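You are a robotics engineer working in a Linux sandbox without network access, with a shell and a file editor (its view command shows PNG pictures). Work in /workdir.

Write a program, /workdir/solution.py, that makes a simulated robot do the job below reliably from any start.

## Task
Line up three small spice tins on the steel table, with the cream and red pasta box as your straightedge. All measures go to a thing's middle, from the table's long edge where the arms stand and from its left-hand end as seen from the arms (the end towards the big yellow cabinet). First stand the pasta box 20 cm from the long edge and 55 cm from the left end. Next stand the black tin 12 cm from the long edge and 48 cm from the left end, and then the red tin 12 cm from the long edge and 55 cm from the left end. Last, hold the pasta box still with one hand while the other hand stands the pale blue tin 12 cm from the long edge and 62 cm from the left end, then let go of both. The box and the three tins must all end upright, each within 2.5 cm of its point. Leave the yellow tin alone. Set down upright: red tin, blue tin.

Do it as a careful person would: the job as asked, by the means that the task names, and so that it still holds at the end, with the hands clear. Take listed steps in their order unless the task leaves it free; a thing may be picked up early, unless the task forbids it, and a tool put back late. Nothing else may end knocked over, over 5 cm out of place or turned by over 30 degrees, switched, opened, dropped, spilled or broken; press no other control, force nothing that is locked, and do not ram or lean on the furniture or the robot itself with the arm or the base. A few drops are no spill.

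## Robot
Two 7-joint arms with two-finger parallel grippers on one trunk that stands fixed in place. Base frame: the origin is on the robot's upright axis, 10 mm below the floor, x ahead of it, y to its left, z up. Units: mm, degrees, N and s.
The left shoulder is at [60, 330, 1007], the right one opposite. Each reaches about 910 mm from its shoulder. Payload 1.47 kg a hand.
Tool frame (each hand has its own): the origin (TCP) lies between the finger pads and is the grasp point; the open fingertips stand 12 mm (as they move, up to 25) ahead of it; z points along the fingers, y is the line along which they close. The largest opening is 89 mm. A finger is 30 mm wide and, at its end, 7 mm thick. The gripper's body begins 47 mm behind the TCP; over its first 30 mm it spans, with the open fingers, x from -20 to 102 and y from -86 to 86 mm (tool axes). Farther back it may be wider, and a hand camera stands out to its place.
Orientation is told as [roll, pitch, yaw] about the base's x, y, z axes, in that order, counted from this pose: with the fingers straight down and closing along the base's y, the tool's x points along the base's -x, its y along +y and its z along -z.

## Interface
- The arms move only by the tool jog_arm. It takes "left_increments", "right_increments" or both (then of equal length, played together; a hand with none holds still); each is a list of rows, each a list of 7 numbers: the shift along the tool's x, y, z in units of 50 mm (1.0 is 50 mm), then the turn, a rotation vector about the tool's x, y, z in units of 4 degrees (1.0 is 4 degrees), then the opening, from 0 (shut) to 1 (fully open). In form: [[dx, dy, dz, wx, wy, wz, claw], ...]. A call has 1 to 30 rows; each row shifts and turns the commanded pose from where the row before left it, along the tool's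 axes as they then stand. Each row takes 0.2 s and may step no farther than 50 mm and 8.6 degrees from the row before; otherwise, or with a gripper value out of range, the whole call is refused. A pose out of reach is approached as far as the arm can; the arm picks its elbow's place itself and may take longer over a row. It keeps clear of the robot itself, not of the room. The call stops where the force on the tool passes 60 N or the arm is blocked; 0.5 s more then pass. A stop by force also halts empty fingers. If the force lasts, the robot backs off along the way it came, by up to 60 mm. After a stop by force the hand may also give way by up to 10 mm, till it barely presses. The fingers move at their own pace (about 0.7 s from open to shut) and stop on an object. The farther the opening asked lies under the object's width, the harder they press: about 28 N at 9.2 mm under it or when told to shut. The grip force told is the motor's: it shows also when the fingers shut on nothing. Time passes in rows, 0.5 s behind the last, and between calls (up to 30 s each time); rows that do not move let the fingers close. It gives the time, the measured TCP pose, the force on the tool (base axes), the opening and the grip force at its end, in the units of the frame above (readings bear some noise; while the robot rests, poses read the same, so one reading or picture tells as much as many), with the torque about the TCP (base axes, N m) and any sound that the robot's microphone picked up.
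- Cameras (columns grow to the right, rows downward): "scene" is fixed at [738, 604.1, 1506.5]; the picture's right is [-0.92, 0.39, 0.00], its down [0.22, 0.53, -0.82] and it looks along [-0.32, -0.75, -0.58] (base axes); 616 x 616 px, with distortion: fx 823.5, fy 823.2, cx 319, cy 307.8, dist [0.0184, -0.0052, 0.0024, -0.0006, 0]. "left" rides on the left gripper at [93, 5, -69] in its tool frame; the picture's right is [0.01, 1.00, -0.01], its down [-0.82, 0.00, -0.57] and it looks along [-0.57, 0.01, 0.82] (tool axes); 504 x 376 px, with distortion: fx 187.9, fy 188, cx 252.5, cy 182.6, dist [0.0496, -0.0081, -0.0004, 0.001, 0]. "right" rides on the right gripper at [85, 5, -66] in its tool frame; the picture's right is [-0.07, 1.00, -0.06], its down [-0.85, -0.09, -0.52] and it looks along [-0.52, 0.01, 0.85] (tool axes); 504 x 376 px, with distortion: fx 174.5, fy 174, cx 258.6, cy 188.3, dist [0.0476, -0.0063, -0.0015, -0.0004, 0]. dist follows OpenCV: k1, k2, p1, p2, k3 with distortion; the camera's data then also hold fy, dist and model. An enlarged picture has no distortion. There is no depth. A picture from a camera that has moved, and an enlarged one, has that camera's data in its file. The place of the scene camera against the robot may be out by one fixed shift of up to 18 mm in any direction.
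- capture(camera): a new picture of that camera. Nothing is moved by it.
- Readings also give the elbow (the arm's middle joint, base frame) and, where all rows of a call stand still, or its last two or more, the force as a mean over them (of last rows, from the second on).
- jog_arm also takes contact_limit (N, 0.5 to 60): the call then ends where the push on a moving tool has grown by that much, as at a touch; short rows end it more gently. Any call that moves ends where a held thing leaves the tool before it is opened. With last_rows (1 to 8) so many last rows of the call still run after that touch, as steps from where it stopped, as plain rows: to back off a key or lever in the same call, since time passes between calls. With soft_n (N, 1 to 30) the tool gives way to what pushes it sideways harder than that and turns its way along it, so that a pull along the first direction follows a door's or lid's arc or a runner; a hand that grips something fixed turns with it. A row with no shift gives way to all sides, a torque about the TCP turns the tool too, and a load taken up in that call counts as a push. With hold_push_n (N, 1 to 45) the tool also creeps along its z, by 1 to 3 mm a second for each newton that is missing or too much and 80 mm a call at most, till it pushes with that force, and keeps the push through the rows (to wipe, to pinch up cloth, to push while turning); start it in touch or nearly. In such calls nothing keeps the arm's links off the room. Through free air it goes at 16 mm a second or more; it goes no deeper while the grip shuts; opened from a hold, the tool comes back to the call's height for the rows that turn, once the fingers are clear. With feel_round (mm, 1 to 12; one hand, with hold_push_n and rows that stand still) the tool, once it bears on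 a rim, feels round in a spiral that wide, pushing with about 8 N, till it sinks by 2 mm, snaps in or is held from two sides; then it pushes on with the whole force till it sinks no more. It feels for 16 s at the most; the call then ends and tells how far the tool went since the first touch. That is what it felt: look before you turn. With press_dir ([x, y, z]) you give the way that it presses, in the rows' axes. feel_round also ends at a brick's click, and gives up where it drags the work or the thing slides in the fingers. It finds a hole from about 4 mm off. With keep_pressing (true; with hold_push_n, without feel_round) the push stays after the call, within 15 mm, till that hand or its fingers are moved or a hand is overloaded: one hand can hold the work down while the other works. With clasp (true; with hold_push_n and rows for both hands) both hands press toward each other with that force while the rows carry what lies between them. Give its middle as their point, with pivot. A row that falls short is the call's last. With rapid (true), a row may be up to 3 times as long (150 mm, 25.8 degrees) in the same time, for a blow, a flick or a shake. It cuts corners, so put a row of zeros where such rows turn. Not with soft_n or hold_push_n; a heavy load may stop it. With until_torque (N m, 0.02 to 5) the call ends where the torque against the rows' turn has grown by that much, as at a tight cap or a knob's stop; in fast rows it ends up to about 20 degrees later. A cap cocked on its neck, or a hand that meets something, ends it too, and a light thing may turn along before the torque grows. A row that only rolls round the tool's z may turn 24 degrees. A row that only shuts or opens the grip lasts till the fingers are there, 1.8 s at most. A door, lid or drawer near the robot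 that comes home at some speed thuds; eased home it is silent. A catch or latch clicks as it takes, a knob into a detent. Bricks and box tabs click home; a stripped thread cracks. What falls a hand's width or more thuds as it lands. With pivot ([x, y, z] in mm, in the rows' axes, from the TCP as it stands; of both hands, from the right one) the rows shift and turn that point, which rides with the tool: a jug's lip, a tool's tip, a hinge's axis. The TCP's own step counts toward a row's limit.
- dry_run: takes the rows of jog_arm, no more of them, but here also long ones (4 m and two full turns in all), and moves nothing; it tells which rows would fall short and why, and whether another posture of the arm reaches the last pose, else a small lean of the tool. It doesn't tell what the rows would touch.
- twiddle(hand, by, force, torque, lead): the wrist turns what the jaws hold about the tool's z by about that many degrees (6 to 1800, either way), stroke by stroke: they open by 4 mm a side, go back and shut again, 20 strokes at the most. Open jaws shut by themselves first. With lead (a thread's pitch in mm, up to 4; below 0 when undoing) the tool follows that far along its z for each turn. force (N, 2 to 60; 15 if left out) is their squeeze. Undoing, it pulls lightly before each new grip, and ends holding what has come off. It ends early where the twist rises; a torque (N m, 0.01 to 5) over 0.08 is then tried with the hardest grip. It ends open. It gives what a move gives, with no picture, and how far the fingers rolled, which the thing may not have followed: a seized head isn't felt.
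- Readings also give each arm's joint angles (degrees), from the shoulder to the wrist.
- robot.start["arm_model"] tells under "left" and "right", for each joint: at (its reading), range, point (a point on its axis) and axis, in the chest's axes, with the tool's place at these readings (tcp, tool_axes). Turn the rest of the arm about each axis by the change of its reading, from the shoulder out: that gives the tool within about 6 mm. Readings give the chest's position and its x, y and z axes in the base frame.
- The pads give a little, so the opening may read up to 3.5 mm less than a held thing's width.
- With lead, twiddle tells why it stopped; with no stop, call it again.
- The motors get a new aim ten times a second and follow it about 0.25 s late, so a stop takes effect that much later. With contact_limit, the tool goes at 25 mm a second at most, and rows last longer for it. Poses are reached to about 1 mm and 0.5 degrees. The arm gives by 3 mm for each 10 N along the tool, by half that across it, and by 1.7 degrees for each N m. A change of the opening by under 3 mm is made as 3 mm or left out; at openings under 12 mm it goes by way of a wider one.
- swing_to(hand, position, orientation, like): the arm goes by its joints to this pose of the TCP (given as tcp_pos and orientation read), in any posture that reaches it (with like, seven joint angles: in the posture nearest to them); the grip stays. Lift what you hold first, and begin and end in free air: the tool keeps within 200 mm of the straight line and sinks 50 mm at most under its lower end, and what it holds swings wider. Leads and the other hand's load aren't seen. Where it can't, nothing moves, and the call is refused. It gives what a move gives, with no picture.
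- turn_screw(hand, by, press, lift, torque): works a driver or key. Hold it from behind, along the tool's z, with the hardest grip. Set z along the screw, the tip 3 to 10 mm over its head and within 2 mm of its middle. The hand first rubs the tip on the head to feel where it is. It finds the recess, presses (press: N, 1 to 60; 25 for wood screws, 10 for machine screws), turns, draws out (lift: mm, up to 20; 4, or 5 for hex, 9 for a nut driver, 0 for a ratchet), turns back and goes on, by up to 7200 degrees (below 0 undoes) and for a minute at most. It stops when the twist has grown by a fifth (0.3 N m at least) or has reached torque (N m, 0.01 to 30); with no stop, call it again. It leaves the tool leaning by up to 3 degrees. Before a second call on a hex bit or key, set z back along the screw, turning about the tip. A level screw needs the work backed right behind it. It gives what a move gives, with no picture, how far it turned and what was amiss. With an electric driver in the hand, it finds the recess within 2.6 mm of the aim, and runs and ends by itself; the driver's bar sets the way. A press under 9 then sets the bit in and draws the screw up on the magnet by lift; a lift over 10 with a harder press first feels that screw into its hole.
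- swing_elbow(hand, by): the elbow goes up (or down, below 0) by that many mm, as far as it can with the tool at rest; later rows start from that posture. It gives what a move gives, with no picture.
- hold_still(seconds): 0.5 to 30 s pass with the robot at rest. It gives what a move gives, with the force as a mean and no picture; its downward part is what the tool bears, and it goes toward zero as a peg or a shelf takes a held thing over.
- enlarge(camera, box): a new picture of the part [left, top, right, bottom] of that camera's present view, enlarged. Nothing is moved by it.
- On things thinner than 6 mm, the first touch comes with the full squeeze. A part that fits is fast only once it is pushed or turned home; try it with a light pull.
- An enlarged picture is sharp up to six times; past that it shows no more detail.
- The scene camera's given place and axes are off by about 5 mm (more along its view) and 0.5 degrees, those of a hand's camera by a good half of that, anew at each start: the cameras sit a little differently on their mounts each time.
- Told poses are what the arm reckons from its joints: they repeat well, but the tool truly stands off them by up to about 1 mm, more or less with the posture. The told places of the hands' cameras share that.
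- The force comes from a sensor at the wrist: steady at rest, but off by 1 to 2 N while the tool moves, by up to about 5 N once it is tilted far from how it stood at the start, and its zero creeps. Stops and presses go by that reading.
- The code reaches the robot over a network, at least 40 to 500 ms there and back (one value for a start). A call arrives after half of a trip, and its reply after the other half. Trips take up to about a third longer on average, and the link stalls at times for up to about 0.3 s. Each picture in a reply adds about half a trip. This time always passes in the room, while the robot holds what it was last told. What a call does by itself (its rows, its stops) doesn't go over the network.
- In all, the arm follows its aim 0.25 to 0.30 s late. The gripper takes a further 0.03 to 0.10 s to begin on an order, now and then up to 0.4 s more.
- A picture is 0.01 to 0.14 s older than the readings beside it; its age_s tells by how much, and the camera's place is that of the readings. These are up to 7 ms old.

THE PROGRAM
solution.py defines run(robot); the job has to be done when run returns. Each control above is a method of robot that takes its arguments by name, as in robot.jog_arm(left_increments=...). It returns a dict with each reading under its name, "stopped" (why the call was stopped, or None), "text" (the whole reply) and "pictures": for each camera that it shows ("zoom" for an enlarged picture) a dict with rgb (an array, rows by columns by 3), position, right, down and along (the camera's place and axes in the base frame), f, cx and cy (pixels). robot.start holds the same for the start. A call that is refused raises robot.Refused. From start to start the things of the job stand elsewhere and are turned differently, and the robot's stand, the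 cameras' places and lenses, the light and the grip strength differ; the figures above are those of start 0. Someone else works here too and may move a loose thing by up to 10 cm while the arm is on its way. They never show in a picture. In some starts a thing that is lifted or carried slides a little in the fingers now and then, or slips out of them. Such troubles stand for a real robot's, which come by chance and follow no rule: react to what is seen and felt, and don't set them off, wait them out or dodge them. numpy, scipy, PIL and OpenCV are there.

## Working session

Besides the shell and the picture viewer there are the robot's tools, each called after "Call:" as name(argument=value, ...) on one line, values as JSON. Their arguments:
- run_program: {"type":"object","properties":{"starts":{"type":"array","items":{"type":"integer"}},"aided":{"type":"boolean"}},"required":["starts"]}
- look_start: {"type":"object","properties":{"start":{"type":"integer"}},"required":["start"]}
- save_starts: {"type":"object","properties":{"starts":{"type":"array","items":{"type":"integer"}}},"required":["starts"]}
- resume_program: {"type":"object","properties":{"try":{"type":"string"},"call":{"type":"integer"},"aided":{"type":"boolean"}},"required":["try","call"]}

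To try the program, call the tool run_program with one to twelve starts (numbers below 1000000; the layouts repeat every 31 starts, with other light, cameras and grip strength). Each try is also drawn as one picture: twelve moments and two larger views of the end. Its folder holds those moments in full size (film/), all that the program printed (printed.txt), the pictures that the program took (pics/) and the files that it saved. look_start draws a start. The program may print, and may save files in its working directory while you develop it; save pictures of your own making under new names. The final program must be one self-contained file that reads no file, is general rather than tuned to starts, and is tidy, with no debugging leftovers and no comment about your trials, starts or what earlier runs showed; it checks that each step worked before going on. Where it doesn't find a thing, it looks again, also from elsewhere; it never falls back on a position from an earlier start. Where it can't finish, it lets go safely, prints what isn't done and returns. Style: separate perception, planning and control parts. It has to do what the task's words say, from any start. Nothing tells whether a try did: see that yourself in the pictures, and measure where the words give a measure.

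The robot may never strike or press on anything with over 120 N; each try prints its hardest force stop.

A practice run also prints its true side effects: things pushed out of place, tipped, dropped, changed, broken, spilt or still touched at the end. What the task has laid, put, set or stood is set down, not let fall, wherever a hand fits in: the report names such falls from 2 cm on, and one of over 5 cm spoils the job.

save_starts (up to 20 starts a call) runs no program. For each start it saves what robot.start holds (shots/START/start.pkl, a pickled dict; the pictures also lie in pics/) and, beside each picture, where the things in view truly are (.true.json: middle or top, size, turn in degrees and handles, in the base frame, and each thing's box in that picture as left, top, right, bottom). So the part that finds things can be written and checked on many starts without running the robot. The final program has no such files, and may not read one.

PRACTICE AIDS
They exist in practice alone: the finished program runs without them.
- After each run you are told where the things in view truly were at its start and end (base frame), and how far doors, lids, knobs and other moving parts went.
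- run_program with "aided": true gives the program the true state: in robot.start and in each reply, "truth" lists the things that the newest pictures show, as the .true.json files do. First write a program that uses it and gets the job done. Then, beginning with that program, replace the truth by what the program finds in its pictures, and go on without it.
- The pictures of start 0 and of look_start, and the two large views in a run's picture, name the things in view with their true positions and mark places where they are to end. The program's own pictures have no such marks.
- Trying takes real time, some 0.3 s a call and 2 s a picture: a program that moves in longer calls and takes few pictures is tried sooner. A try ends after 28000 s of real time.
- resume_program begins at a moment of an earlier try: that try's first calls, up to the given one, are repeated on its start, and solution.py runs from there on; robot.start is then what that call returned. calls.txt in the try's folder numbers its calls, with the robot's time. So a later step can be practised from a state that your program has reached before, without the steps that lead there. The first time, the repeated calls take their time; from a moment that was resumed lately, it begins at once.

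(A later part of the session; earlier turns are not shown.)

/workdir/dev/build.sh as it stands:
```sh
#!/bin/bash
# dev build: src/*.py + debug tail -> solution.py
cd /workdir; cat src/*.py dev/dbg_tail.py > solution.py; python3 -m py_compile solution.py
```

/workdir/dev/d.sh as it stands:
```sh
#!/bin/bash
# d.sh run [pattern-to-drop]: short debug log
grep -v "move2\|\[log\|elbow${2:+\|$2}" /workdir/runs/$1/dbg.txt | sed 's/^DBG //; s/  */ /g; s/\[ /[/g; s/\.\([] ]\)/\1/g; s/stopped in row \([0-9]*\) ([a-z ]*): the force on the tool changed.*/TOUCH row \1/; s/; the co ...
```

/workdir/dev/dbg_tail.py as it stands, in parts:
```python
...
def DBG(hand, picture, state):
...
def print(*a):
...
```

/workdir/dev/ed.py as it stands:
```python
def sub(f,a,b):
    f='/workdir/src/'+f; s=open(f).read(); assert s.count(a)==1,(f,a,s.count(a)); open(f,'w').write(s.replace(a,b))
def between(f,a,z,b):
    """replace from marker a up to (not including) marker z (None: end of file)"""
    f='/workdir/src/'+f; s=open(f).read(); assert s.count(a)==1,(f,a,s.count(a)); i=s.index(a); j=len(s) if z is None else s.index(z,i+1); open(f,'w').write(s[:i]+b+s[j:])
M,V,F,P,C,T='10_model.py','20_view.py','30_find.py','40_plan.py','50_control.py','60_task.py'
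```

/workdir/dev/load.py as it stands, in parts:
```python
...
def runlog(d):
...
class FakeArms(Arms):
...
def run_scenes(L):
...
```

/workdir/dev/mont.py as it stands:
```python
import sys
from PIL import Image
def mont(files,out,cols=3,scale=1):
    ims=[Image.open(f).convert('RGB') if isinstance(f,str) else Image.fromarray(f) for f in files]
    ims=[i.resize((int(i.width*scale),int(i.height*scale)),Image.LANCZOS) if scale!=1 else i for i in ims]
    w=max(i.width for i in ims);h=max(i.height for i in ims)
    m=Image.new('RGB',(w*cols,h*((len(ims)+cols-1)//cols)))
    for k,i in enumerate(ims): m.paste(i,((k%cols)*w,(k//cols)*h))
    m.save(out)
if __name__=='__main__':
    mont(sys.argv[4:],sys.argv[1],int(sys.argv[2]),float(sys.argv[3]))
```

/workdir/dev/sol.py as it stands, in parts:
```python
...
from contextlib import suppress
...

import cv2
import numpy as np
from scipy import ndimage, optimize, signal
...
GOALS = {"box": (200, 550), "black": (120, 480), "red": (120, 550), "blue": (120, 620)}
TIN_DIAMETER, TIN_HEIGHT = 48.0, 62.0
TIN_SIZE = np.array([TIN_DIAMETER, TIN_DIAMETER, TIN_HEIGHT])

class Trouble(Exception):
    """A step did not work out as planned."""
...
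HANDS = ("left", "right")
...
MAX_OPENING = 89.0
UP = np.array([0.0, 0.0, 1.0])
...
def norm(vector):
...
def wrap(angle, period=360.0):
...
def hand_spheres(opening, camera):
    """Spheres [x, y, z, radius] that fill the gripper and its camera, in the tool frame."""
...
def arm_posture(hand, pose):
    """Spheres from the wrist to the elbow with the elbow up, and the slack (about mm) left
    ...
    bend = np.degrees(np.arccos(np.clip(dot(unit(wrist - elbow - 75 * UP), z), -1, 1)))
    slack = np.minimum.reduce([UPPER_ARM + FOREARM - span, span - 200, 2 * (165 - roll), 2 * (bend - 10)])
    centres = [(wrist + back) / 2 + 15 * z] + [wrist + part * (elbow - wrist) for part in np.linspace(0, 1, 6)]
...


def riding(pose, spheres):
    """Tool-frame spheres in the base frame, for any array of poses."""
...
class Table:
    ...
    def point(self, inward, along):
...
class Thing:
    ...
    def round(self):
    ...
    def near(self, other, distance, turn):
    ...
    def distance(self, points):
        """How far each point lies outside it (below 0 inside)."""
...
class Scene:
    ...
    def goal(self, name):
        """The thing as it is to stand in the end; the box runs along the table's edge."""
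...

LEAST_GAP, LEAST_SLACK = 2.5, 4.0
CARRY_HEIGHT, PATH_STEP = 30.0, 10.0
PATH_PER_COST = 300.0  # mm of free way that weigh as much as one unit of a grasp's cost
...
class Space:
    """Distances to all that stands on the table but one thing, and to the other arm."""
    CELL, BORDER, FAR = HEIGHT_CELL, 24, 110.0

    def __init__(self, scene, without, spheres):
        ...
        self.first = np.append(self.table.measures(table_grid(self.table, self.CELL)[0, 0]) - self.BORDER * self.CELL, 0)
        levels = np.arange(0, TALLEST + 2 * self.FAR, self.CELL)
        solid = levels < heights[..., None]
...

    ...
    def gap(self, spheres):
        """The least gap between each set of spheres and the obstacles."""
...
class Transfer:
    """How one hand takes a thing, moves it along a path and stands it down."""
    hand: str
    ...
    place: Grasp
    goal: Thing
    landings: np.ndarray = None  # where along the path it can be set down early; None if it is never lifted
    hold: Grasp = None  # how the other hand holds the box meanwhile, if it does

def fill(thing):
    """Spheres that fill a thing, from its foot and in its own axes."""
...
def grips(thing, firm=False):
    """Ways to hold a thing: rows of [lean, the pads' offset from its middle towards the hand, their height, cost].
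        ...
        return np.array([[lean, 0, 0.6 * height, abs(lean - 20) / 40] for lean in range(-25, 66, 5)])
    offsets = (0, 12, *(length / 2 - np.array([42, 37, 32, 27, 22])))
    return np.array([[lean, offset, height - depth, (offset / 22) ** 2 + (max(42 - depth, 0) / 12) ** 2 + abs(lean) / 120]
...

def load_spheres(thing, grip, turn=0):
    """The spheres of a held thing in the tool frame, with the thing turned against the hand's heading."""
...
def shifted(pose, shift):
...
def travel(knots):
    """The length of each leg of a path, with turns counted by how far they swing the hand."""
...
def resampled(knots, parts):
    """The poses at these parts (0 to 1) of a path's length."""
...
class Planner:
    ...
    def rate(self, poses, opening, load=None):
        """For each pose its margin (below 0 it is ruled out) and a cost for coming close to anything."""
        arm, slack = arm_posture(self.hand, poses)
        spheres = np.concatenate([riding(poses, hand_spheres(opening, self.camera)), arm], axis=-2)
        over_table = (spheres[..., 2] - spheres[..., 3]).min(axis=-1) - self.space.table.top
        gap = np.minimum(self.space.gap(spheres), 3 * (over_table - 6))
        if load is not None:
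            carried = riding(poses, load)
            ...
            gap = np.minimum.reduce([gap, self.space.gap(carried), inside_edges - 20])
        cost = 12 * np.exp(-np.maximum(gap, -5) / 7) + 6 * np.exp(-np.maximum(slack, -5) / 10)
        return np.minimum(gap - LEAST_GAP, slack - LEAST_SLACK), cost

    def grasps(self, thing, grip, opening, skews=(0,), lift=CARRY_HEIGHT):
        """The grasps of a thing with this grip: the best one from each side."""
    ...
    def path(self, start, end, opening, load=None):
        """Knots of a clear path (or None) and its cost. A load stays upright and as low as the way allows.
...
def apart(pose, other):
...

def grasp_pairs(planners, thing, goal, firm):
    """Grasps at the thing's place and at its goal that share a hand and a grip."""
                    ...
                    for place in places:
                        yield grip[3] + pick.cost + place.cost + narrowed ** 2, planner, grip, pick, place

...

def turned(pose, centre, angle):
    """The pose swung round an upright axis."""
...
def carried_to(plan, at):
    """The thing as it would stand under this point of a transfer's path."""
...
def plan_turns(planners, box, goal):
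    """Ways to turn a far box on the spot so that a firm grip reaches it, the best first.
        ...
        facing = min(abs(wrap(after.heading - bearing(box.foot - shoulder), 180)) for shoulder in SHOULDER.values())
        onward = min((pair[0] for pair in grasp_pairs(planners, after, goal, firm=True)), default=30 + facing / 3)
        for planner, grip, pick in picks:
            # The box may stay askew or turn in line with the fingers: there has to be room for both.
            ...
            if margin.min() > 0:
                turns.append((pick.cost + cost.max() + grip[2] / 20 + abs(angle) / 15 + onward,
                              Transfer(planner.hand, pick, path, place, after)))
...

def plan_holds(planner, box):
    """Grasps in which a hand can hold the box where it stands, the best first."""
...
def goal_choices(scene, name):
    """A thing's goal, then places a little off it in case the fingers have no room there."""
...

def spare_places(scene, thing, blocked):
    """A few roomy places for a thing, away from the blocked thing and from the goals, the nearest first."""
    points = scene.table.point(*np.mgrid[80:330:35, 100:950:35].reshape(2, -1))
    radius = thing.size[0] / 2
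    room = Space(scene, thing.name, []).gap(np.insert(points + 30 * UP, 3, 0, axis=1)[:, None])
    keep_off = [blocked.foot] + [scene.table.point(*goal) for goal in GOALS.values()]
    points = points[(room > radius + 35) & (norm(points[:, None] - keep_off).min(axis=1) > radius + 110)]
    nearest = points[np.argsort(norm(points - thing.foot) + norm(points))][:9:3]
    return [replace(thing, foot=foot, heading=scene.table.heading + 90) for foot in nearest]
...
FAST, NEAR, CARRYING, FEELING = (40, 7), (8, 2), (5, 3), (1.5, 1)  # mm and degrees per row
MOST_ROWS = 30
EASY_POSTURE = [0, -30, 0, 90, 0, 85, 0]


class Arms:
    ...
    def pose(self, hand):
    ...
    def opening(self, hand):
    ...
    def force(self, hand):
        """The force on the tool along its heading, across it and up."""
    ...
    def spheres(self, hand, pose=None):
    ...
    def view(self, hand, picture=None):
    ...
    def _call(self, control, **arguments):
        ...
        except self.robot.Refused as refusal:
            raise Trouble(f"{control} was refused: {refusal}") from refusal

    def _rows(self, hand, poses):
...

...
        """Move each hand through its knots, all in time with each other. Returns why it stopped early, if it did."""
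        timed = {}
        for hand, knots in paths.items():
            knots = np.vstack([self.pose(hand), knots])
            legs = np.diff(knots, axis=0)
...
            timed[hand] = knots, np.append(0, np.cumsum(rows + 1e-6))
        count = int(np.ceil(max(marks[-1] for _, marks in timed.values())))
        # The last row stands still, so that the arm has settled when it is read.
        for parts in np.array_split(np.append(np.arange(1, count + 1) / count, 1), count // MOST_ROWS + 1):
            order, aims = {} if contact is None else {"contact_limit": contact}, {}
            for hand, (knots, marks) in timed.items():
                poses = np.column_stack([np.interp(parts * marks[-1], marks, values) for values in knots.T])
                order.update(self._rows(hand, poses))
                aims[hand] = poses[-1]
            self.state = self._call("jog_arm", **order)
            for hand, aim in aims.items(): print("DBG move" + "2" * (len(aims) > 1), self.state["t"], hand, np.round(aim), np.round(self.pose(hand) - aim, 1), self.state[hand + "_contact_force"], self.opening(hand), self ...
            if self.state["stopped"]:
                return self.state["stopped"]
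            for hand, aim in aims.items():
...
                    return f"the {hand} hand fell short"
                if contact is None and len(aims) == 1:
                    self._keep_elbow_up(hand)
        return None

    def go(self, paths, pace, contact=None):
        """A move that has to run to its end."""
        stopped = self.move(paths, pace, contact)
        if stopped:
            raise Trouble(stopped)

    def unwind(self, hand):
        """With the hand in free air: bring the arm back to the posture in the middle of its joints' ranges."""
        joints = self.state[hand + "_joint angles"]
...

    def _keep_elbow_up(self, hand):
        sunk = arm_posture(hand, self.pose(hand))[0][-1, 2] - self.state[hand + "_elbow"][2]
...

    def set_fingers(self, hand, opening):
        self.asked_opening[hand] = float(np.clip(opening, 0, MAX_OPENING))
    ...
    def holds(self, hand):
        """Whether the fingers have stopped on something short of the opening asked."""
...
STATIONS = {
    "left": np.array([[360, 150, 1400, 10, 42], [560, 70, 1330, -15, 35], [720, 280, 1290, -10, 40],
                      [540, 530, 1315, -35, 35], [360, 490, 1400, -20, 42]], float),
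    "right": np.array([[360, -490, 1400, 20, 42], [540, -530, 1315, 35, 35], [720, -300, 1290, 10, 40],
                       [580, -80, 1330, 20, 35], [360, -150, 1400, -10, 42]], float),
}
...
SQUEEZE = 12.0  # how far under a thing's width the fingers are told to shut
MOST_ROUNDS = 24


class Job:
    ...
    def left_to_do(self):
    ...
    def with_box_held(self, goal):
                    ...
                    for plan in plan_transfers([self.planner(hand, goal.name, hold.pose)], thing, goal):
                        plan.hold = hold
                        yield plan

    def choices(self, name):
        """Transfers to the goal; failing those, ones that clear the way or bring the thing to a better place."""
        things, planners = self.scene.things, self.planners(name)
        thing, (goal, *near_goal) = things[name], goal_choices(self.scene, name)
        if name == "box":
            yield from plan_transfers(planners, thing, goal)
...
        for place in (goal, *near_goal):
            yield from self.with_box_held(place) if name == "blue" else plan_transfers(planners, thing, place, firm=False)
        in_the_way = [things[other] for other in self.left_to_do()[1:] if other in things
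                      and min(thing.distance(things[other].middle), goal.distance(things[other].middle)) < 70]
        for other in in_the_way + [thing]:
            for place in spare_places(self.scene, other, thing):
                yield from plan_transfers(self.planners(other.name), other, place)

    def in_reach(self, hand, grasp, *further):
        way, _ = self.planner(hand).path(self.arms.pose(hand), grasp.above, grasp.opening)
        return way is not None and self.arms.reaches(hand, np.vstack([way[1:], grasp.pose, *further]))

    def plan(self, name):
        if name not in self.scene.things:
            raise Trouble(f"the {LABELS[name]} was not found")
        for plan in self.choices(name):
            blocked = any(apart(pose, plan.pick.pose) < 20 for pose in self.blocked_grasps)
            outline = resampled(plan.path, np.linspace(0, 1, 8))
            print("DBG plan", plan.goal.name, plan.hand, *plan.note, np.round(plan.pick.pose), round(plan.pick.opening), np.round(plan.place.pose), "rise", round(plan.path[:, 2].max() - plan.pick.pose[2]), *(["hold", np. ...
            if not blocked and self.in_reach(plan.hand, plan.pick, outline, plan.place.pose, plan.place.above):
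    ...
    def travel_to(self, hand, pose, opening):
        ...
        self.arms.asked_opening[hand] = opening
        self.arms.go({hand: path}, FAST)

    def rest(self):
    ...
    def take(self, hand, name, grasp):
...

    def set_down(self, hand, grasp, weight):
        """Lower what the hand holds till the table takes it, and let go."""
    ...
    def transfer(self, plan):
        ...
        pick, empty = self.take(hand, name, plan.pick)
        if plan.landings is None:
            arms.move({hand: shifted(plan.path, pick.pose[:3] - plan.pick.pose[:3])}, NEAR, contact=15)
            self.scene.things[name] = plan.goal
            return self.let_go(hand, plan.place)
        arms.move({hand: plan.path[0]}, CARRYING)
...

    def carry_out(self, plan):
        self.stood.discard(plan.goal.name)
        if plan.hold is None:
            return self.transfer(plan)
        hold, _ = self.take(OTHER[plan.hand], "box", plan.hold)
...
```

View /workdir/dev/m0.png

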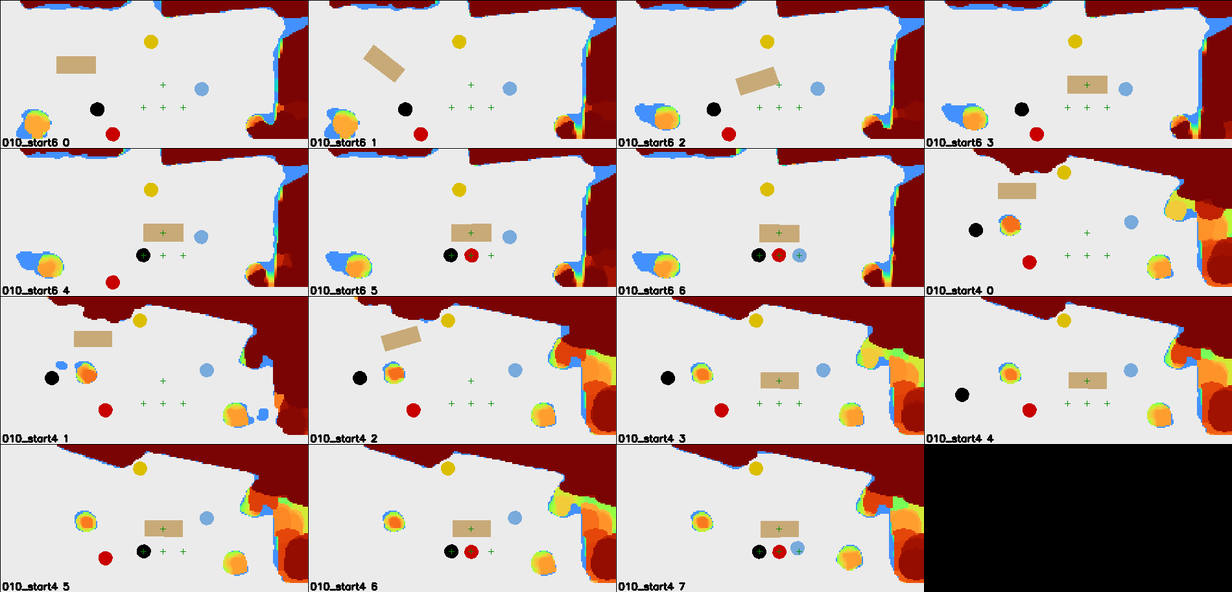

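```bash
cd /workdir && cat >> dev/load.py <<'EOF'
def fk_points(model,q,chest):
    R=np.eye(3); t=np.zeros(3); pts=[]
    for p,a,q0,qi in zip(np.array(model['point']),np.array(model['axis']),model['at'],q):
        pts.append(R@p+t); r=Rotation.from_rotvec(a*(qi-q0),degrees=True).as_matrix(); t=t+R@(p-r@p); R=R@r
    return np.array(pts+[R@model['tcp']+t])+chest
EOF
cat > /tmp/a.py <<'EOF'
import sys; sys.path.insert(0,'/workdir/dev')
from load import *
for r,s,k,hand in (('010_start6',6,1,'left'),('010_start4',4,6,'right')):
    am=pickle.load(open(f'shots/{s}/start.pkl','rb'))['arm_model']; L=runlog(r); idx=[i for i,e in enumerate(L) if e[0]=='scene']; sc,st0=run_scenes(L)[k]; a=FakeArms(st0['cams']); sp=Space(sc,'box' if s==6 else 'blue',[])
    for h,p,st in L[idx[k]+1:idx[k+1]-22]:
        if h==hand and p is None:
            a.state=st; P=fk_points(am[h],st[h+'_joint angles'],[0,0,1007]); S,sl=arm_posture(h,a.pose(h)); allS=a.spheres(h); g=sp.gap(allS[:,None])
            print(st['t'],np.round(a.pose(h)),'wrist err',np.round(P[5]-S[1,:3]),'elb',np.round(P[3]-S[-1,:3]),'gap',round(g.min()),g.argmin(),np.round(st[h+'_joint angles']),st[h+'_contact_force'],'STOP' if st['stopped'] else '')
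EOF
python3 /tmp/a.py | sed 's/  */ /g; s/\.\([] ]\)/\1/g'; ls runs/010_start4/film runs/010_start6/film | tr '\n' ' '
```

```text
126.5 [ 751 153 1144 48 60] wrist err [2 2 3] elb [23 30 -9] gap 48 37 [ 14 42 36 53 -83 90 90] [-0.1, -0.8, -0.1] 
131.0 [ 751 154 1075 48 60] wrist err [2 1 4] elb [ 27 38 -11] gap 48 37 [ 11 41 34 65 -83 85 99] [0.2, -0.6, 0.7] 
135.1 [ 751 153 1102 49 60] wrist err [2 2 3] elb [25 35 -9] gap 48 37 [ 12 42 34 60 -82 87 95] [-0.1, -0.1, -11.4] 
139.2 [ 716 127 1106 17 60] wrist err [3 0 5] elb [23 41 -6] gap 48 37 [-12 19 44 96 -80 49 90] [0.1, -0.8, -11.7] 
143.5 [ 768 79 1110 1 60] wrist err [5 4 9] elb [ 28 57 -12] gap 48 37 [-11 30 44 85 -82 35 76] [0.5, -0.7, -11.9] 
147.5 [ 818 46 1124 -18 60] wrist err [20 32 16] elb [ 40 80 -31] gap 48 37 [-12 46 52 69 -71 27 43] [0.4, -0.5, -11.7] 
151.4 [ 769 60 1121 -40 60] wrist err [ 33 71 -36] elb [ 68 147 -76] gap 48 37 [-34 52 76 84 -56 22 6] [0.4, -0.5, -11.5] 
155.5 [ 698 53 1118 -60 60] wrist err [ 29 53 -58] elb [ 96 183 -138] gap 48 37 [-45 65 94 94 -50 32 -18] [0.6, -0.4, -12.1] 
156.9 [ 698 51 1118 -61 60] wrist err [ 28 52 -56] elb [ 95 182 -138] gap 48 37 [-44 65 94 94 -49 34 -19] [0.5, -0.4, -11.8] STOP
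159.2 [ 697 29 1128 -68 61] wrist err [ 23 42 -55] elb [ 95 170 -140] gap 48 37 [-40 67 96 89 -46 38 -28] [0.6, 0.5, -12.2] STOP
161.1 [ 694 22 1129 -69 61] wrist err [ 24 42 -54] elb [ 96 168 -140] gap 48 37 [-39 68 96 88 -45 39 -29] [0.3, 0.0, -12.0] STOP
162.9 [ 694 16 1130 -71 60] wrist err [ 24 40 -54] elb [ 95 163 -139] gap 48 37 [-37 68 96 86 -43 41 -31] [0.2, 0.0, -11.7] STOP
164.8 [ 693 9 1131 -73 60] wrist err [ 22 37 -52] elb [ 93 157 -136] gap 48 37 [-35 69 96 83 -42 43 -33] [0.5, 0.0, -11.8] STOP
167.1 [ 693 8 1131 -73 60] wrist err [ 22 36 -52] elb [ 92 157 -135] gap 48 37 [-35 68 96 83 -41 43 -34] [0.3, -0.1, -12.0] STOP
170.4 [ 691 7 1134 -73 61] wrist err [ 22 36 -53] elb [ 93 157 -136] gap 48 37 [-35 68 96 84 -41 43 -34] [0.8, -0.3, -11.5] STOP
176.4 [ 692 7 1216 -73 62] wrist err [ 24 29 -39] elb [ 85 123 -102] gap 48 37 [-30 62 99 70 -35 52 -34] [0.3, 0.0, 0.4] 
183.6 [ 399 469 1342 0 35] wrist err [ 4 -6 2] elb [ 19 -23 -1] gap 48 37 [-49 -30 7 93 26 89 -36] [0.2, -0.4, 0.2] 
427.7 [ 705 -210 1012 -23 25] wrist err [ 15 -24 10] elb [ 57 -127 -58] gap 7 14 [ 144 -45 -102 86 -68 74 69] [0.3, 0.2, -0.4] 
433.1 [ 704 -210 943 -22 25] wrist err [ 11 -17 7] elb [ 25 -77 -17] gap 5 14 [ 157 -32 -134 95 -50 51 66] [0.2, 0.2, -0.4] 
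436.8 [ 704 -208 974 -23 25] wrist err [ 10 -16 7] elb [ 26 -75 -17] gap 11 20 [ 157 -30 -132 92 -48 55 64] [0.2, 0.4, -0.6] 
440.9 [ 646 -220 974 -6 25] wrist err [ 10 -17 5] elb [ 18 -64 -9] gap 18 29 [ 137 -17 -120 112 -37 40 43] [0.1, 0.6, -0.8] 
444.7 [ 603 -198 973 11 25] wrist err [ 7 -16 2] elb [ 13 -47 -4] gap 14 29 [115 -10 -99 123 -21 32 18] [0.0, 0.7, -1.2] 
448.6 [ 539 -165 975 33 25] wrist err [ 14 -33 -3] elb [ 36 -100 -20] gap 22 0 [ 90 -23 -70 132 -27 34 4] [0.0, 0.8, -1.2] 
451.8 [ 556 -148 973 65 25] wrist err [ 15 -43 -15] elb [ 54 -156 -55] gap 24 0 [110 -36 -86 121 -27 45 -29] [-0.1, 0.8, -1.6] 
454.5 [ 581 -138 974 90 25] wrist err [ 15 -43 -20] elb [ 58 -172 -81] gap 13 28 [125 -48 -94 104 -29 61 -54] [-0.6, 1.0, -1.4] 
458.4 [ 589 -134 976 90 25] wrist err [ 5 -41 -23] elb [ 52 -172 -78] gap 5 27 [125 -48 -94 105 -30 59 -54] [-0.4, 0.9, -1.4] STOP
462.3 [ 589 -134 1042 90 26] wrist err [ 16 -38 -18] elb [ 62 -154 -72] gap 1 24 [128 -46 -91 94 -25 71 -53] [-0.2, 1.2, -1.1] 
477.6 [ 399 -470 1340 0 35] wrist err [ 7 13 5] elb [47 47 -4] gap 48 37 [ 115 32 -166 93 34 92 -42] [-0.1, 0.5, -1.2] 
runs/010_start4/film: 00_0s.png 01_18s.png 02_71s.png 03_98s.png 04_123s.png 05_159s.png 06_194s.png 07_243s.png 08_298s.png 09_352s.png 10_441s.png 11_499s.png  runs/010_start6/film: 00_0s.png 01_29s.png 02_68s.png 03_95s.png 04_122s.png 05_148s.png 06_187s.png 07_222s.png 08_282s.png 09_360s.png 10_425s.png 11_521s.png 
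```

```bash
cd /workdir && cat runs/0{08,09,10}_*/dbg.txt | grep -o "stopped in row.*" | sed 's/row [0-9]* ([a-z ]*)//' | sort | uniq -c; grep -h "move 458.4\|move 156.9" runs/010_start[46]/dbg.txt | grep -o "stopped.*"; grep -h "elbow" runs/010_start4/dbg.txt | sed 's/  */ /g; s/\.\([] ]\)/\1/g' | tail -12; dev/d.sh 010_start7 | grep -B9 -A1 "held up" | cut -c1-150; cat runs/010_*/dbg.txt | grep strain | python3 -c "
import sys,re,numpy as np
a=np.array([[float(x) for x in re.findall(r'-?\d+\.\d*',l)] for l in sys.stdin]); n=np.linalg.norm(a,axis=1); print(len(n),np.sort(n)[-12:].round(1),a.std(0))"; grep -i "swing_to" runs/010_start4/calls.txt | tail -2 | cut -c1-400
```

```text
      8 stopped in : the arm was blocked (forearm on something outside); the commanded pose is now the measured one
     53 stopped in : the force on the tool changed by as much as was asked; the commanded pose now lies on the row's line, as far along as the tool got
      1 stopped in : the held thing left the tool; the commanded pose is now the measured one
stopped in row 16 (right hand): the arm was blocked (forearm on something outside); the commanded pose is now the measured one
stopped in row 3 (left hand): the arm was blocked (forearm on something outside); the commanded pose is now the measured one
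DBG elbow unwind 140.7 right [ 124 30 -170 93 29 90 -38] [ -0 -32 -17 95 1 83 -17] 
DBG elbow left 39 5 
DBG elbow unwind 212.3 left [-148 40 152 94 -20 86 -1] [ -1 -32 -17 95 1 83 -17] 
DBG elbow unwind 216.2 right [ 125 30 -170 93 29 90 -38] [ -0 -32 -17 94 1 83 -17] 
DBG elbow unwind 255.5 right [ 124 30 -170 93 29 91 -39] [ -0 -32 -17 94 1 83 -18] 
DBG elbow left 234 14 
DBG elbow left 93 15 
DBG elbow unwind 337.8 left [-149 40 152 94 -20 86 -2] [ -0 -32 -17 94 1 83 -18] 
DBG elbow unwind 341.9 right [ 126 30 -170 94 29 90 -38] [ -0 -33 -17 95 1 83 -17] 
DBG elbow right 58 6 
DBG elbow right 72 6 
DBG elbow unwind 498.6 right [ 125 31 -170 94 29 89 -38] [ -0 -33 -17 95 1 82 -17] 
strain 18 28 [-1.2 0.6 0.7]
move 338.4 right [586 -200 964 80 35] [0.1 -0.2 -0.4 0.1 0 ] [-0.3, 0.6, -2.0] 46.5 26.9 [-5 9 8 113 40 57 -100] 
strain 27 28 [-1.2 0.7 1.2]
move 339.6 right [586 -200 964 80 35] [-0.1 -0.5 0.3 0.1 0 ] [-0.3, 0.6, -1.9] 46.5 26.3 [-5 9 8 113 40 57 -100] 
move 344.9 right [586 -200 926 80 35] [0 0.3 9.5 0 -0.2] [-0.4, 0.5, -0.9] 46.5 26.6 [-5 11 8 114 41 54 -102] TOUCH row 23
fingers 346.1 right 56.0 56.5 0.1 [-0.1, 0.7, -1.3] [0.01, -0.02, -0.06] 
move 349.2 right [586 -200 1020 80 35] [-0.5 0 -0.4 -0.1 0.1] [-0.3, 0.7, -1.5] 56.5 0.0 [-6 6 8 108 38 64 -95] 
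fingers 350.6 left 89.0 88.8 0.1 [-0.5, 0.1, -0.2] [-0.01, -0.02, 0.08] 
move 354.4 left [691 -5 1116 -95 67] [-0.4 0.4 0.5 -0.1 -0 ] [-0.6, -0.3, -0.3] 88.8 0.1 [-15 50 53 59 28 67 -84] 
Looking again: the pale blue tin was held up on its way and set down
move 359.2 left [400 470 1340 0 35] [-0.4 -0.5 -0.1 0.2 0.2] [0.0, 0.5, 0.3] 88.8 0.0 [-78 -34 20 92 41 96 -46] 
89 [1.  1.1 1.1 1.1 1.2 1.2 1.2 1.3 1.3 1.3 1.5 1.8] [0.40154983 0.33517063 0.43070217]
154 341.9 s swing_to
228 498.6 s swing_to
```

```bash
cd /workdir && cat > /tmp/e.py <<'EOF'
import sys; sys.path.insert(0,'/workdir/dev')
from ed import *
sub(M,"2 * (bend - 10)","bend - 14")
between(P,"        arm, slack = arm_posture(self.hand, poses)","        if load is not None:","""        arm, slack = arm_posture(self.hand, poses)
        spheres = riding(poses, hand_spheres(opening, self.camera))
        lowest = np.minimum(*[(part[..., 2] - part[..., 3]).min(axis=-1) for part in (spheres, arm)])
        gap, arm_gap = np.minimum(self.space.gap(spheres), 3 * (lowest - self.space.table.top - 6)), self.space.gap(arm)
""")
between(P,"        cost = 12 * np.exp","    def grasps","""        # The arm picks its elbow's place itself, so it is given a wider berth than the hand.
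        cost = sum(weight * np.exp(-np.maximum(room, -5) / scale)
                   for weight, room, scale in ((12, gap, 7), (14, arm_gap, 22), (6, slack, 10)))
        return np.minimum.reduce([gap - LEAST_GAP, arm_gap - LEAST_ARM_GAP, slack - LEAST_SLACK]), cost

""")
sub(P,"LEAST_GAP, LEAST_SLACK = 2.5, 4.0","LEAST_GAP, LEAST_ARM_GAP, LEAST_SLACK = 2.5, 8.0, 4.0")
sub(P,"HEIGHT_CELL, 24, 110.0","HEIGHT_CELL, 32, 160.0")
sub(P,"TALLEST + 2 * self.FAR","TALLEST + 1.5 * self.FAR")
sub(P,"                        yield grip[3] + pick.cost + place.cost + narrowed ** 2, planner","                        turn = abs(pick.pose[3] - place.pose[3]) / 80\n                        yield grip[3] + pick.cost + place.cost + turn + narrowed ** 2, planner")
sub(C,"EASY_POSTURE = [0, -30, 0, 90, 0, 85, 0]","EASY_POSTURE = [-35, -30, 0, 90, 20, 85, -30]")
between(C,"    def move(self","    def unwind",'''    def move(self, paths, pace, contact=None):
        """Move each hand through its knots, all in time with each other.

        Returns None at the end of the way, TOUCH where the contact limit was met, or else why it stopped.
        """
        timed = {}
        for hand, knots in paths.items():
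            knots = np.vstack([self.pose(hand), knots])
            legs = np.diff(knots, axis=0)
            rows = np.maximum(norm(legs[:, :3]) / pace[0], norm(legs[:, 3:]) / pace[1])
            timed[hand] = knots, np.append(0, np.cumsum(rows + 1e-6))
        count = int(np.ceil(max(marks[-1] for _, marks in timed.values())))
        # The last row stands still, so that the arm has settled when it is read.
        for parts in np.array_split(np.append(np.arange(1, count + 1) / count, 1), count // MOST_ROWS + 1):
            order, aims = {} if contact is None else {"contact_limit": float(contact)}, {}
            for hand, (knots, marks) in timed.items():
                poses = np.column_stack([np.interp(parts * marks[-1], marks, values) for values in knots.T])
                order.update(self._rows(hand, poses))
                aims[hand] = poses[-1]
            self.state = self._call("jog_arm", **order)
            for hand, aim in aims.items(): print("DBG move" + "2" * (len(aims) > 1), self.state["t"], hand, np.round(aim), np.round(self.pose(hand) - aim, 1), self.state[hand + "_contact_force"], self.opening(hand), self.state[hand + "_grasp_force"], np.round(self.state[hand + "_joint angles"]).astype(int), self.state["stopped"] or ""); DBG(hand, None, self.state)
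            if self.state["stopped"]:
                return TOUCH if "force on the tool changed" in self.state["stopped"] else self.state["stopped"]
            for hand, aim in aims.items():
                if apart(aim, self.pose(hand)) > 10:
                    return f"the {hand} hand fell short"
        return None

    def go(self, paths, pace):
        """A move that has to run to its end."""
        stopped = self.move(paths, pace)
        if stopped:
            raise Trouble(stopped)

''')
between(C,"    def _keep_elbow_up","    def set_fingers",'''    def keep_elbow_up(self, hand):
        """Bring a drifting elbow back to the top, where the plans expect it."""
        drift = arm_posture(hand, self.pose(hand))[0][-1, :3] - self.state[hand + "_elbow"]
        if norm(drift) > 55 and drift[2] > 5:
            with suppress(Trouble):
                self.state = self._call("swing_elbow", hand=hand, by=float(drift[2] + 20))
            print("DBG elbow", self.state["t"], hand, np.round(drift), np.round(arm_posture(hand, self.pose(hand))[0][-1, :3] - self.state[hand + "_elbow"]), np.round(self.state[hand + "_joint angles"]), self.state["stopped"] or "")

''')
sub(C,'''            raise Trouble(f"{control} was''','''            print("DBG refused", control, refusal)
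            raise Trouble(f"{control} was''')
sub(C,"MOST_ROWS = 30\n",'MOST_ROWS = 30\nTOUCH = "the hand touched something"\n')
sub(T,'''        self.arms.go({hand: path}, FAST)
''','''        legs = int(travel(path).sum() / 170) + 1
        for parts in np.linspace(0, 1, 8 * legs + 1)[1:].reshape(legs, 8):
            self.arms.go({hand: resampled(path, parts)}, FAST)
            self.arms.keep_elbow_up(hand)
''')
between(T,"    def set_down","    def carry_out",'''    def lower(self, hand, grasp, weight):
        """Lower what the hand holds till the table takes it. Returns whether it got there."""
        return self.arms.move({hand: shifted(grasp.pose, -8 * UP)}, FEELING, contact=4 + weight) in (TOUCH, None)

    def carry(self, hand, path):
        """Carry in short legs, and stop where anything is touched. Returns how far along the path it got."""
        arms, at = self.arms, 0
        hanging = arms.force(hand)
        for _ in range(len(path) // 8 + 5):
            leg = path[at:at + 9]
            if len(leg) == 1 or not arms.holds(hand):
                break
            stopped = arms.move({hand: leg[1:]}, CARRYING, contact=3.5)
            at += np.argmin([apart(pose, arms.pose(hand)) for pose in leg]) if stopped else len(leg) - 1
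            print("DBG strain", at, len(path) - 1, np.round(arms.force(hand) - hanging, 1))
            arms.keep_elbow_up(hand)
            if stopped not in (TOUCH, None) or norm(arms.force(hand) - hanging) > 2.3:
                break
        return at

    def land_early(self, plan, pick, at, weight):
        """Set the load down at the last free spot on its way, or else where it was taken."""
        back = max(np.flatnonzero(plan.landings[:at]), default=0)
        self.arms.move({plan.hand: plan.path[back:at + 1][::-1]}, CARRYING)
        pose = plan.path[back] * [1, 1, 0, 1, 1] + plan.place.pose * [0, 0, 1, 0, 0]
        spot = replace(plan.place, pose=pose, above=shifted(pose, 85 * UP)) if back else pick
        self.lower(plan.hand, spot, weight)
        self.let_go(plan.hand, spot)
        return back

    def turn(self, plan):
        pick, _ = self.take(plan.hand, "box", plan.pick)
        self.arms.move({plan.hand: shifted(plan.path, (pick.pose - plan.pick.pose)[:3])}, NEAR, contact=15)
        self.scene.things["box"] = plan.goal
        self.let_go(plan.hand, plan.place)

    def transfer(self, plan):
        arms, hand, name = self.arms, plan.hand, plan.goal.name
        pick, empty = self.take(hand, name, plan.pick)
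        arms.move({hand: plan.path[0]}, CARRYING)
        weight = np.clip(empty[2] - arms.force(hand)[2], 0, 15)
        at = self.carry(hand, plan.path)
        arms.view(hand)  # DBG
        self.scene.things[name] = carried_to(plan, at)
        if at == len(plan.path) - 1 and arms.holds(hand) and self.lower(hand, plan.place, weight):
            self.stood.add(name)
            return self.let_go(hand, plan.place)
        if arms.holds(hand):
            self.scene.things[name] = carried_to(plan, self.land_early(plan, pick, at, weight))
            raise Trouble(f"the {LABELS[name]} was held up on its way and set down")
        self.let_go(hand, replace(plan.place, above=shifted(plan.place.pose, 60 * UP)))
        raise Trouble(f"the {LABELS[name]} slipped out of the fingers")

''')
sub(T,'''        if plan.hold is None:
''','''        if plan.landings is None:
            return self.turn(plan)
        if plan.hold is None:
''')
EOF
python3 /tmp/e.py && for r in 010_start6 010_start4 009_start17; do python3 dev/mock.py $r | grep "plan\|robot\|again" | sed 's/  */ /g; s/\.\([] ]\)/\1/g' | cut -c1-190; done; bash dev/build.sh
```

```text
DBG plan box left TURN -36 skew -30 [7.9 0.5 8.2] offset 42 depth 60 [ 772 142 1042 57 84] 89 [ 747 153 1042 21 84] rise 0
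DBG plan box left 3 [ 9.5 1.1 2.2 22 ] offset 37 depth 30 [ 751 156 1072 51 72] 89 [ 692 -72 1072 -93 72] rise 241
DBG plan black left 1 [3 0.5 2.3 0.8] offset 0 depth 25 [615 122 943 38 25] 89 [612 -39 943 30 25] rise 30
DBG plan red right 2 [7.7 0.3 6.9 1.9] offset 0 depth 25 [524 75 943 -38 30] 89 [ 609 -107 943 -60 30] rise 30
DBG plan blue right 1 [10.3 4.8 4.2 1.1] offset 0 depth 25 [ 665 -247 943 -142 -25] 89 [ 604 -180 943 -128 -25] rise 31 hold [ 692 -62 1043 -93 66]
robot time 351.2 cpu 52
Looking again: no way was found to move the pasta box
Looking again: no way was found to move the pasta box
Looking again: no way was found to move the pasta box
Looking again: no way was found to move the pasta box
robot time 69.0 cpu 105
DBG plan box right 1 [15.3 9.1 1.1 8.2] offset 42 depth 30 [ 698 132 1068 83 54] 89 [ 581 -256 1068 83 54] rise 91
DBG plan black right 2 [2.4 0.3 1.2 2.3] offset 0 depth 25 [572 97 936 -37 45] 89 [ 513 -130 936 -23 45] rise 32
DBG plan red right 1 [7.3 0.5 5.7 1.9] offset 0 depth 25 [502 -9 937 120 -25] 89 [ 506 -199 937 120 -25] rise 30
DBG plan blue right 1 [5.5 0.7 4.2 0.8] offset 0 depth 25 [ 554 -346 936 52 40] 89 [ 497 -272 936 45 40] rise 30 hold [ 592 -167 1077 -97 42]
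robot time 303.2 cpu 32
```

```bash
cd /workdir && cat > /tmp/e.py <<'EOF'
import sys; sys.path.insert(0,'/workdir/dev')
from ed import *
sub(P,"LEAST_GAP, LEAST_ARM_GAP, LEAST_SLACK = 2.5, 8.0, 4.0","LEAST_GAP, LEAST_SLACK = 2.5, 2.0")
sub(P,"np.minimum.reduce([gap - LEAST_GAP, arm_gap - LEAST_ARM_GAP, slack - LEAST_SLACK])","np.minimum(np.minimum(gap, arm_gap) - LEAST_GAP, slack - LEAST_SLACK)")
sub(P,"    goal: Thing\n","    goal: Thing\n    cost: float\n")
between(P,"    offsets = (0, 12,","def load_spheres",'''    rows = []
    for lean, offset, depth in product((-15, *range(0, 85, 6), 88), (0, 12, *(length / 2 - np.arange(22, 43, 5))),
                                       (22, 30, 38, 48, 60)):
        sine, cosine = abs(np.sin(np.radians(lean))), np.cos(np.radians(lean))
        towards_palm = min((length / 2 - offset) * sine + depth * cosine, (depth + 15 * sine) / cosine)
        if towards_palm < 46 and (not firm or (depth >= 30 and offset < 42)):
            rows.append([lean, offset, height - depth, (offset / 22) ** 2 + (max(42 - depth, 0) / 12) ** 2 + abs(lean) / 120])
    return np.array(rows)


''')
between(P,"def grasp_pairs","def turned",'''def grasp_pairs(planners, thing, goal, firm=True):
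    """Grasps at the thing's place and at its goal that share a hand and a grip, each with its cost."""
    width = thing.size[1]
    for planner, grip in product(planners, grips(thing, firm)):
        places = planner.grasps(goal, grip, width + 8 if thing.round else MAX_OPENING)
        for narrowed, opening in enumerate((MAX_OPENING, width + 20, width + 12) if places else ()):
            for pick, place in product(planner.grasps(thing, grip, opening), places):
                turn = abs(pick.pose[3] - place.pose[3]) / 80
                yield grip[3] + pick.cost + place.cost + turn + narrowed ** 2, planner, grip, pick, place


def at_least(pair):
    """What a transfer with this pair of grasps costs if the straight path is free."""
    cost, _, _, pick, place = pair
    return cost + apart(pick.pose, place.pose) / PATH_PER_COST


def plan_carry(pair, goal):
    """The transfer between a pair of grasps, or None."""
    cost, planner, grip, pick, place = pair
    load, lift = load_spheres(goal, grip), CARRY_HEIGHT * UP
    path, path_cost = planner.path(shifted(pick.pose, lift), shifted(place.pose, lift), goal.size[1], load)
    if path is None:
        return None
    path = resampled(path, np.linspace(0, 1, int(travel(path).sum() / PATH_STEP) + 2))
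    drops = path[:, 2] - place.pose[2]
    landings = (drops < TIN_HEIGHT) & (planner.rate(shifted(path, -drops[:, None] * UP), place.opening, load)[0] > 0)
    NOTES[path.tobytes()] = (np.round([cost, pick.cost, place.cost, path_cost], 1), "offset", round(grip[1]), "depth", round(goal.size[2] - grip[2]))  # DBG
    return Transfer(planner.hand, pick, path, place, goal, cost + path_cost, landings)


def plan_transfers(planners, thing, goal, firm=True, tries=16):
    """Ways to move a thing to a goal, the best first.

    Paths are sought for the most promising pairs of grasps, passing over ones much like an earlier pair;
    a transfer is handed out once no later pair can clearly beat it.
    """
    tried, found = [], []
    for pair in sorted(grasp_pairs(planners, thing, goal, firm), key=at_least):
        _, planner, _, pick, place = pair
        if any(planner is other and apart(pick.pose, a.pose) + apart(place.pose, b.pose) < 25 + 10 * len(tried)
               for _, other, _, a, b in tried):
            continue
        while found and found[0].cost < at_least(pair) + 1:
            yield found.pop(0)
        tried.append(pair)
        found = sorted(filter(None, found + [plan_carry(pair, goal)]), key=lambda transfer: transfer.cost)
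        if len(tried) == tries:
            break
    yield from found


def free_places(scene, thing):
    """Places in front of the arms where a thing can stand with room round it."""
    space = Space(scene, thing.name, [])
    for inward, along, turn in product((80, 140, 200, 260), range(150, 900, 70), (0,) if thing.round else (-30, 0, 30)):
        place = replace(thing, foot=scene.table.point(inward, along), heading=scene.table.heading + 90 + turn)
        spheres = fill(place)
        spheres[:, :3] = place.foot + spheres[:, :3] @ place.axes
        if space.gap(spheres[None])[0] > 25:
            yield place


def plan_stopovers(planners, scene, thing, goal):
    """Transfers to a place from which the thing can be taken afresh; their cost includes the way on from there."""
    def least_cost(start, end):
        return min(map(at_least, grasp_pairs(planners, start, end)), default=np.inf)

    places = [place for place in free_places(scene, thing) if not place.near(thing, 60, 20)]
    places.sort(key=lambda place: norm(place.foot - thing.foot) + norm(place.foot - goal.foot) + norm(place.foot[:2]))
    rated = [(least_cost(thing, place), least_cost(place, goal), place) for place in places[:8 if thing.round else 24]]
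    transfers = []
    for first, onward, place in sorted(rated, key=lambda entry: entry[0] + entry[1])[:3]:
        for transfer in islice(plan_transfers(planners, thing, place, tries=4), int(first + onward < np.inf)):
            transfers.append(replace(transfer, cost=transfer.cost + onward))
    return sorted(transfers, key=lambda transfer: transfer.cost)


''')
between(P,"        onward = min((pair[0]","        for planner, grip, pick in picks",'''        onward = min((grip[3] + pick.cost for planner, grip in product(planners, grips(box, firm=True))
                      for pick in planner.grasps(after, grip, MAX_OPENING)), default=30 + facing / 3)
        onward = min(onward + 10, min(map(at_least, grasp_pairs(planners, after, goal)), default=np.inf))
''')
between(P,"                turns.append((pick.cost","def plan_holds",'''                total = pick.cost + cost.max() + grip[2] / 20 + abs(angle) / 15 + onward
                turns.append(Transfer(planner.hand, pick, path, place, after, total))
                NOTES[path.tobytes()] = ("TURN", angle, "skew", round(wrap(pick.pose[3] - box.heading, 180)), np.round([pick.cost, cost.max(), onward], 1), "offset", round(grip[1]), "depth", round(box.size[2] - grip[2]))  # DBG
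    return sorted(turns, key=lambda turn: turn.cost)[:60:6]


''')
between(P,"def spare_places",None,'''def spare_places(scene, thing, blocked):
    """A few places for a thing that are well away from the blocked thing and from the goals, the nearest first."""
    keep_off = np.array([blocked.foot] + [scene.table.point(*goal) for goal in GOALS.values()])
    places = [place for place in free_places(scene, thing) if norm(place.foot - keep_off).min() > 140]
    return sorted(places, key=lambda place: norm(place.foot - thing.foot))[:3]


''')
sub(M,"from dataclasses import dataclass, replace\n","from dataclasses import dataclass, replace\nfrom heapq import merge\nfrom itertools import chain, islice, product\n")
sub(M,"TIN_SIZE =","NOTES = {}  # DBG\nTIN_SIZE =")
sub(T,"*plan.note","round(plan.cost, 1), *NOTES[plan.path.tobytes()]")
sub(T,"                        plan.hold = hold\n                        yield plan\n","                        yield replace(plan, hold=hold)\n")
between(T,"    def choices","    def in_reach",'''    def choices(self, name):
        """Transfers to the goal; failing good ones, those that bring the thing to a better place or clear the way."""
        scene, planners = self.scene, self.planners(name)
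        thing, (goal, *near_goal) = scene.things[name], goal_choices(scene, name)

        def direct(place, firm=True):
            return self.with_box_held(place) if name == "blue" else plan_transfers(planners, thing, place, firm)

        plans = direct(goal)
        for plan in plans:
            if plan.cost > AWKWARD:
                plans = chain([plan], plans)
                break
            yield plan
        yield from merge(plans, plan_stopovers(planners, scene, thing, goal), key=lambda plan: plan.cost)
        if name == "box":
            yield from plan_turns(planners, thing, goal)
            yield from direct(goal, firm=False)
        for place in near_goal:
            yield from direct(place, firm=False)
        for other in (scene.things[later] for later in self.left_to_do()[1:] if later in scene.things):
            if min(thing.distance(other.middle), goal.distance(other.middle)) < 90:
                for place in spare_places(scene, other, thing):
                    yield from plan_transfers(self.planners(other.name), other, place)

''')
sub(T,"MOST_ROUNDS = 24\n","AWKWARD = 14.0  # the cost of a transfer from which a stopover is weighed against it\nMOST_ROUNDS = 24\n")
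sub(T,"[[360, -490, 1400, 20, 42], [540, -530, 1315, 35, 35]","[[340, -660, 1370, 10, 42], [520, -620, 1295, 15, 35]")
EOF
python3 /tmp/e.py && for r in 010_start6 010_start4 009_start17; do python3 dev/mock.py $r | grep "plan box\|robot\|again" | sed 's/  */ /g; s/\.\([] ]\)/\1/g' | cut -c1-190; done; bash dev/build.sh; python3 - <<'EOF'
import sys; sys.path.insert(0,'/workdir/dev')
from load import *
for h in HANDS: print([np.round(arm_posture(h,STATIONS[h]+s)[1]) for s in OTHER_SIGHTS])
EOF
```

```text
DBG plan box left 27.0 TURN -36 skew -30 [7.1 0.9 9.7] offset 42 depth 60 [ 772 142 1041 57 88] 89 [ 746 153 1041 21 88] rise 0
DBG plan box left 21.6 [13.7 2.8 4.7 8 ] offset 37 depth 30 [ 751 156 1073 51 60] 89 [ 692 -73 1073 -93 60] rise 90
robot time 344.4 cpu 89
Looking again: no way was found to move the pasta box
Looking again: no way was found to move the pasta box
Looking again: no way was found to move the pasta box
Looking again: no way was found to move the pasta box
robot time 119.6 cpu 206
DBG plan box left 17.2 [6.5 2.4 1.2 8.4] offset 32 depth 60 [ 708 213 1036 -97 88] 89 [ 469 -180 1036 -97 88] rise 101
DBG plan box right 2.4 [1.9 0.9 0.9 0.5] offset 0 depth 38 [ 465 -216 1062 83 0] 89 [ 587 -211 1062 83 0] rise 30
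robot time 360.6 cpu 78
[array([75., 44., 34., 24., 67.]), array([93., 66., 54., 10., 41.]), array([48., 36., 53., 72., 90.]), array([59., 23., 14., 19., 53.])]
[array([41., 43., 34., 39., 75.]), array([75., 71., 52., 35., 48.]), array([ 5., 22., 52., 66., 93.]), array([29., 32., 15., 17., 59.])]
```

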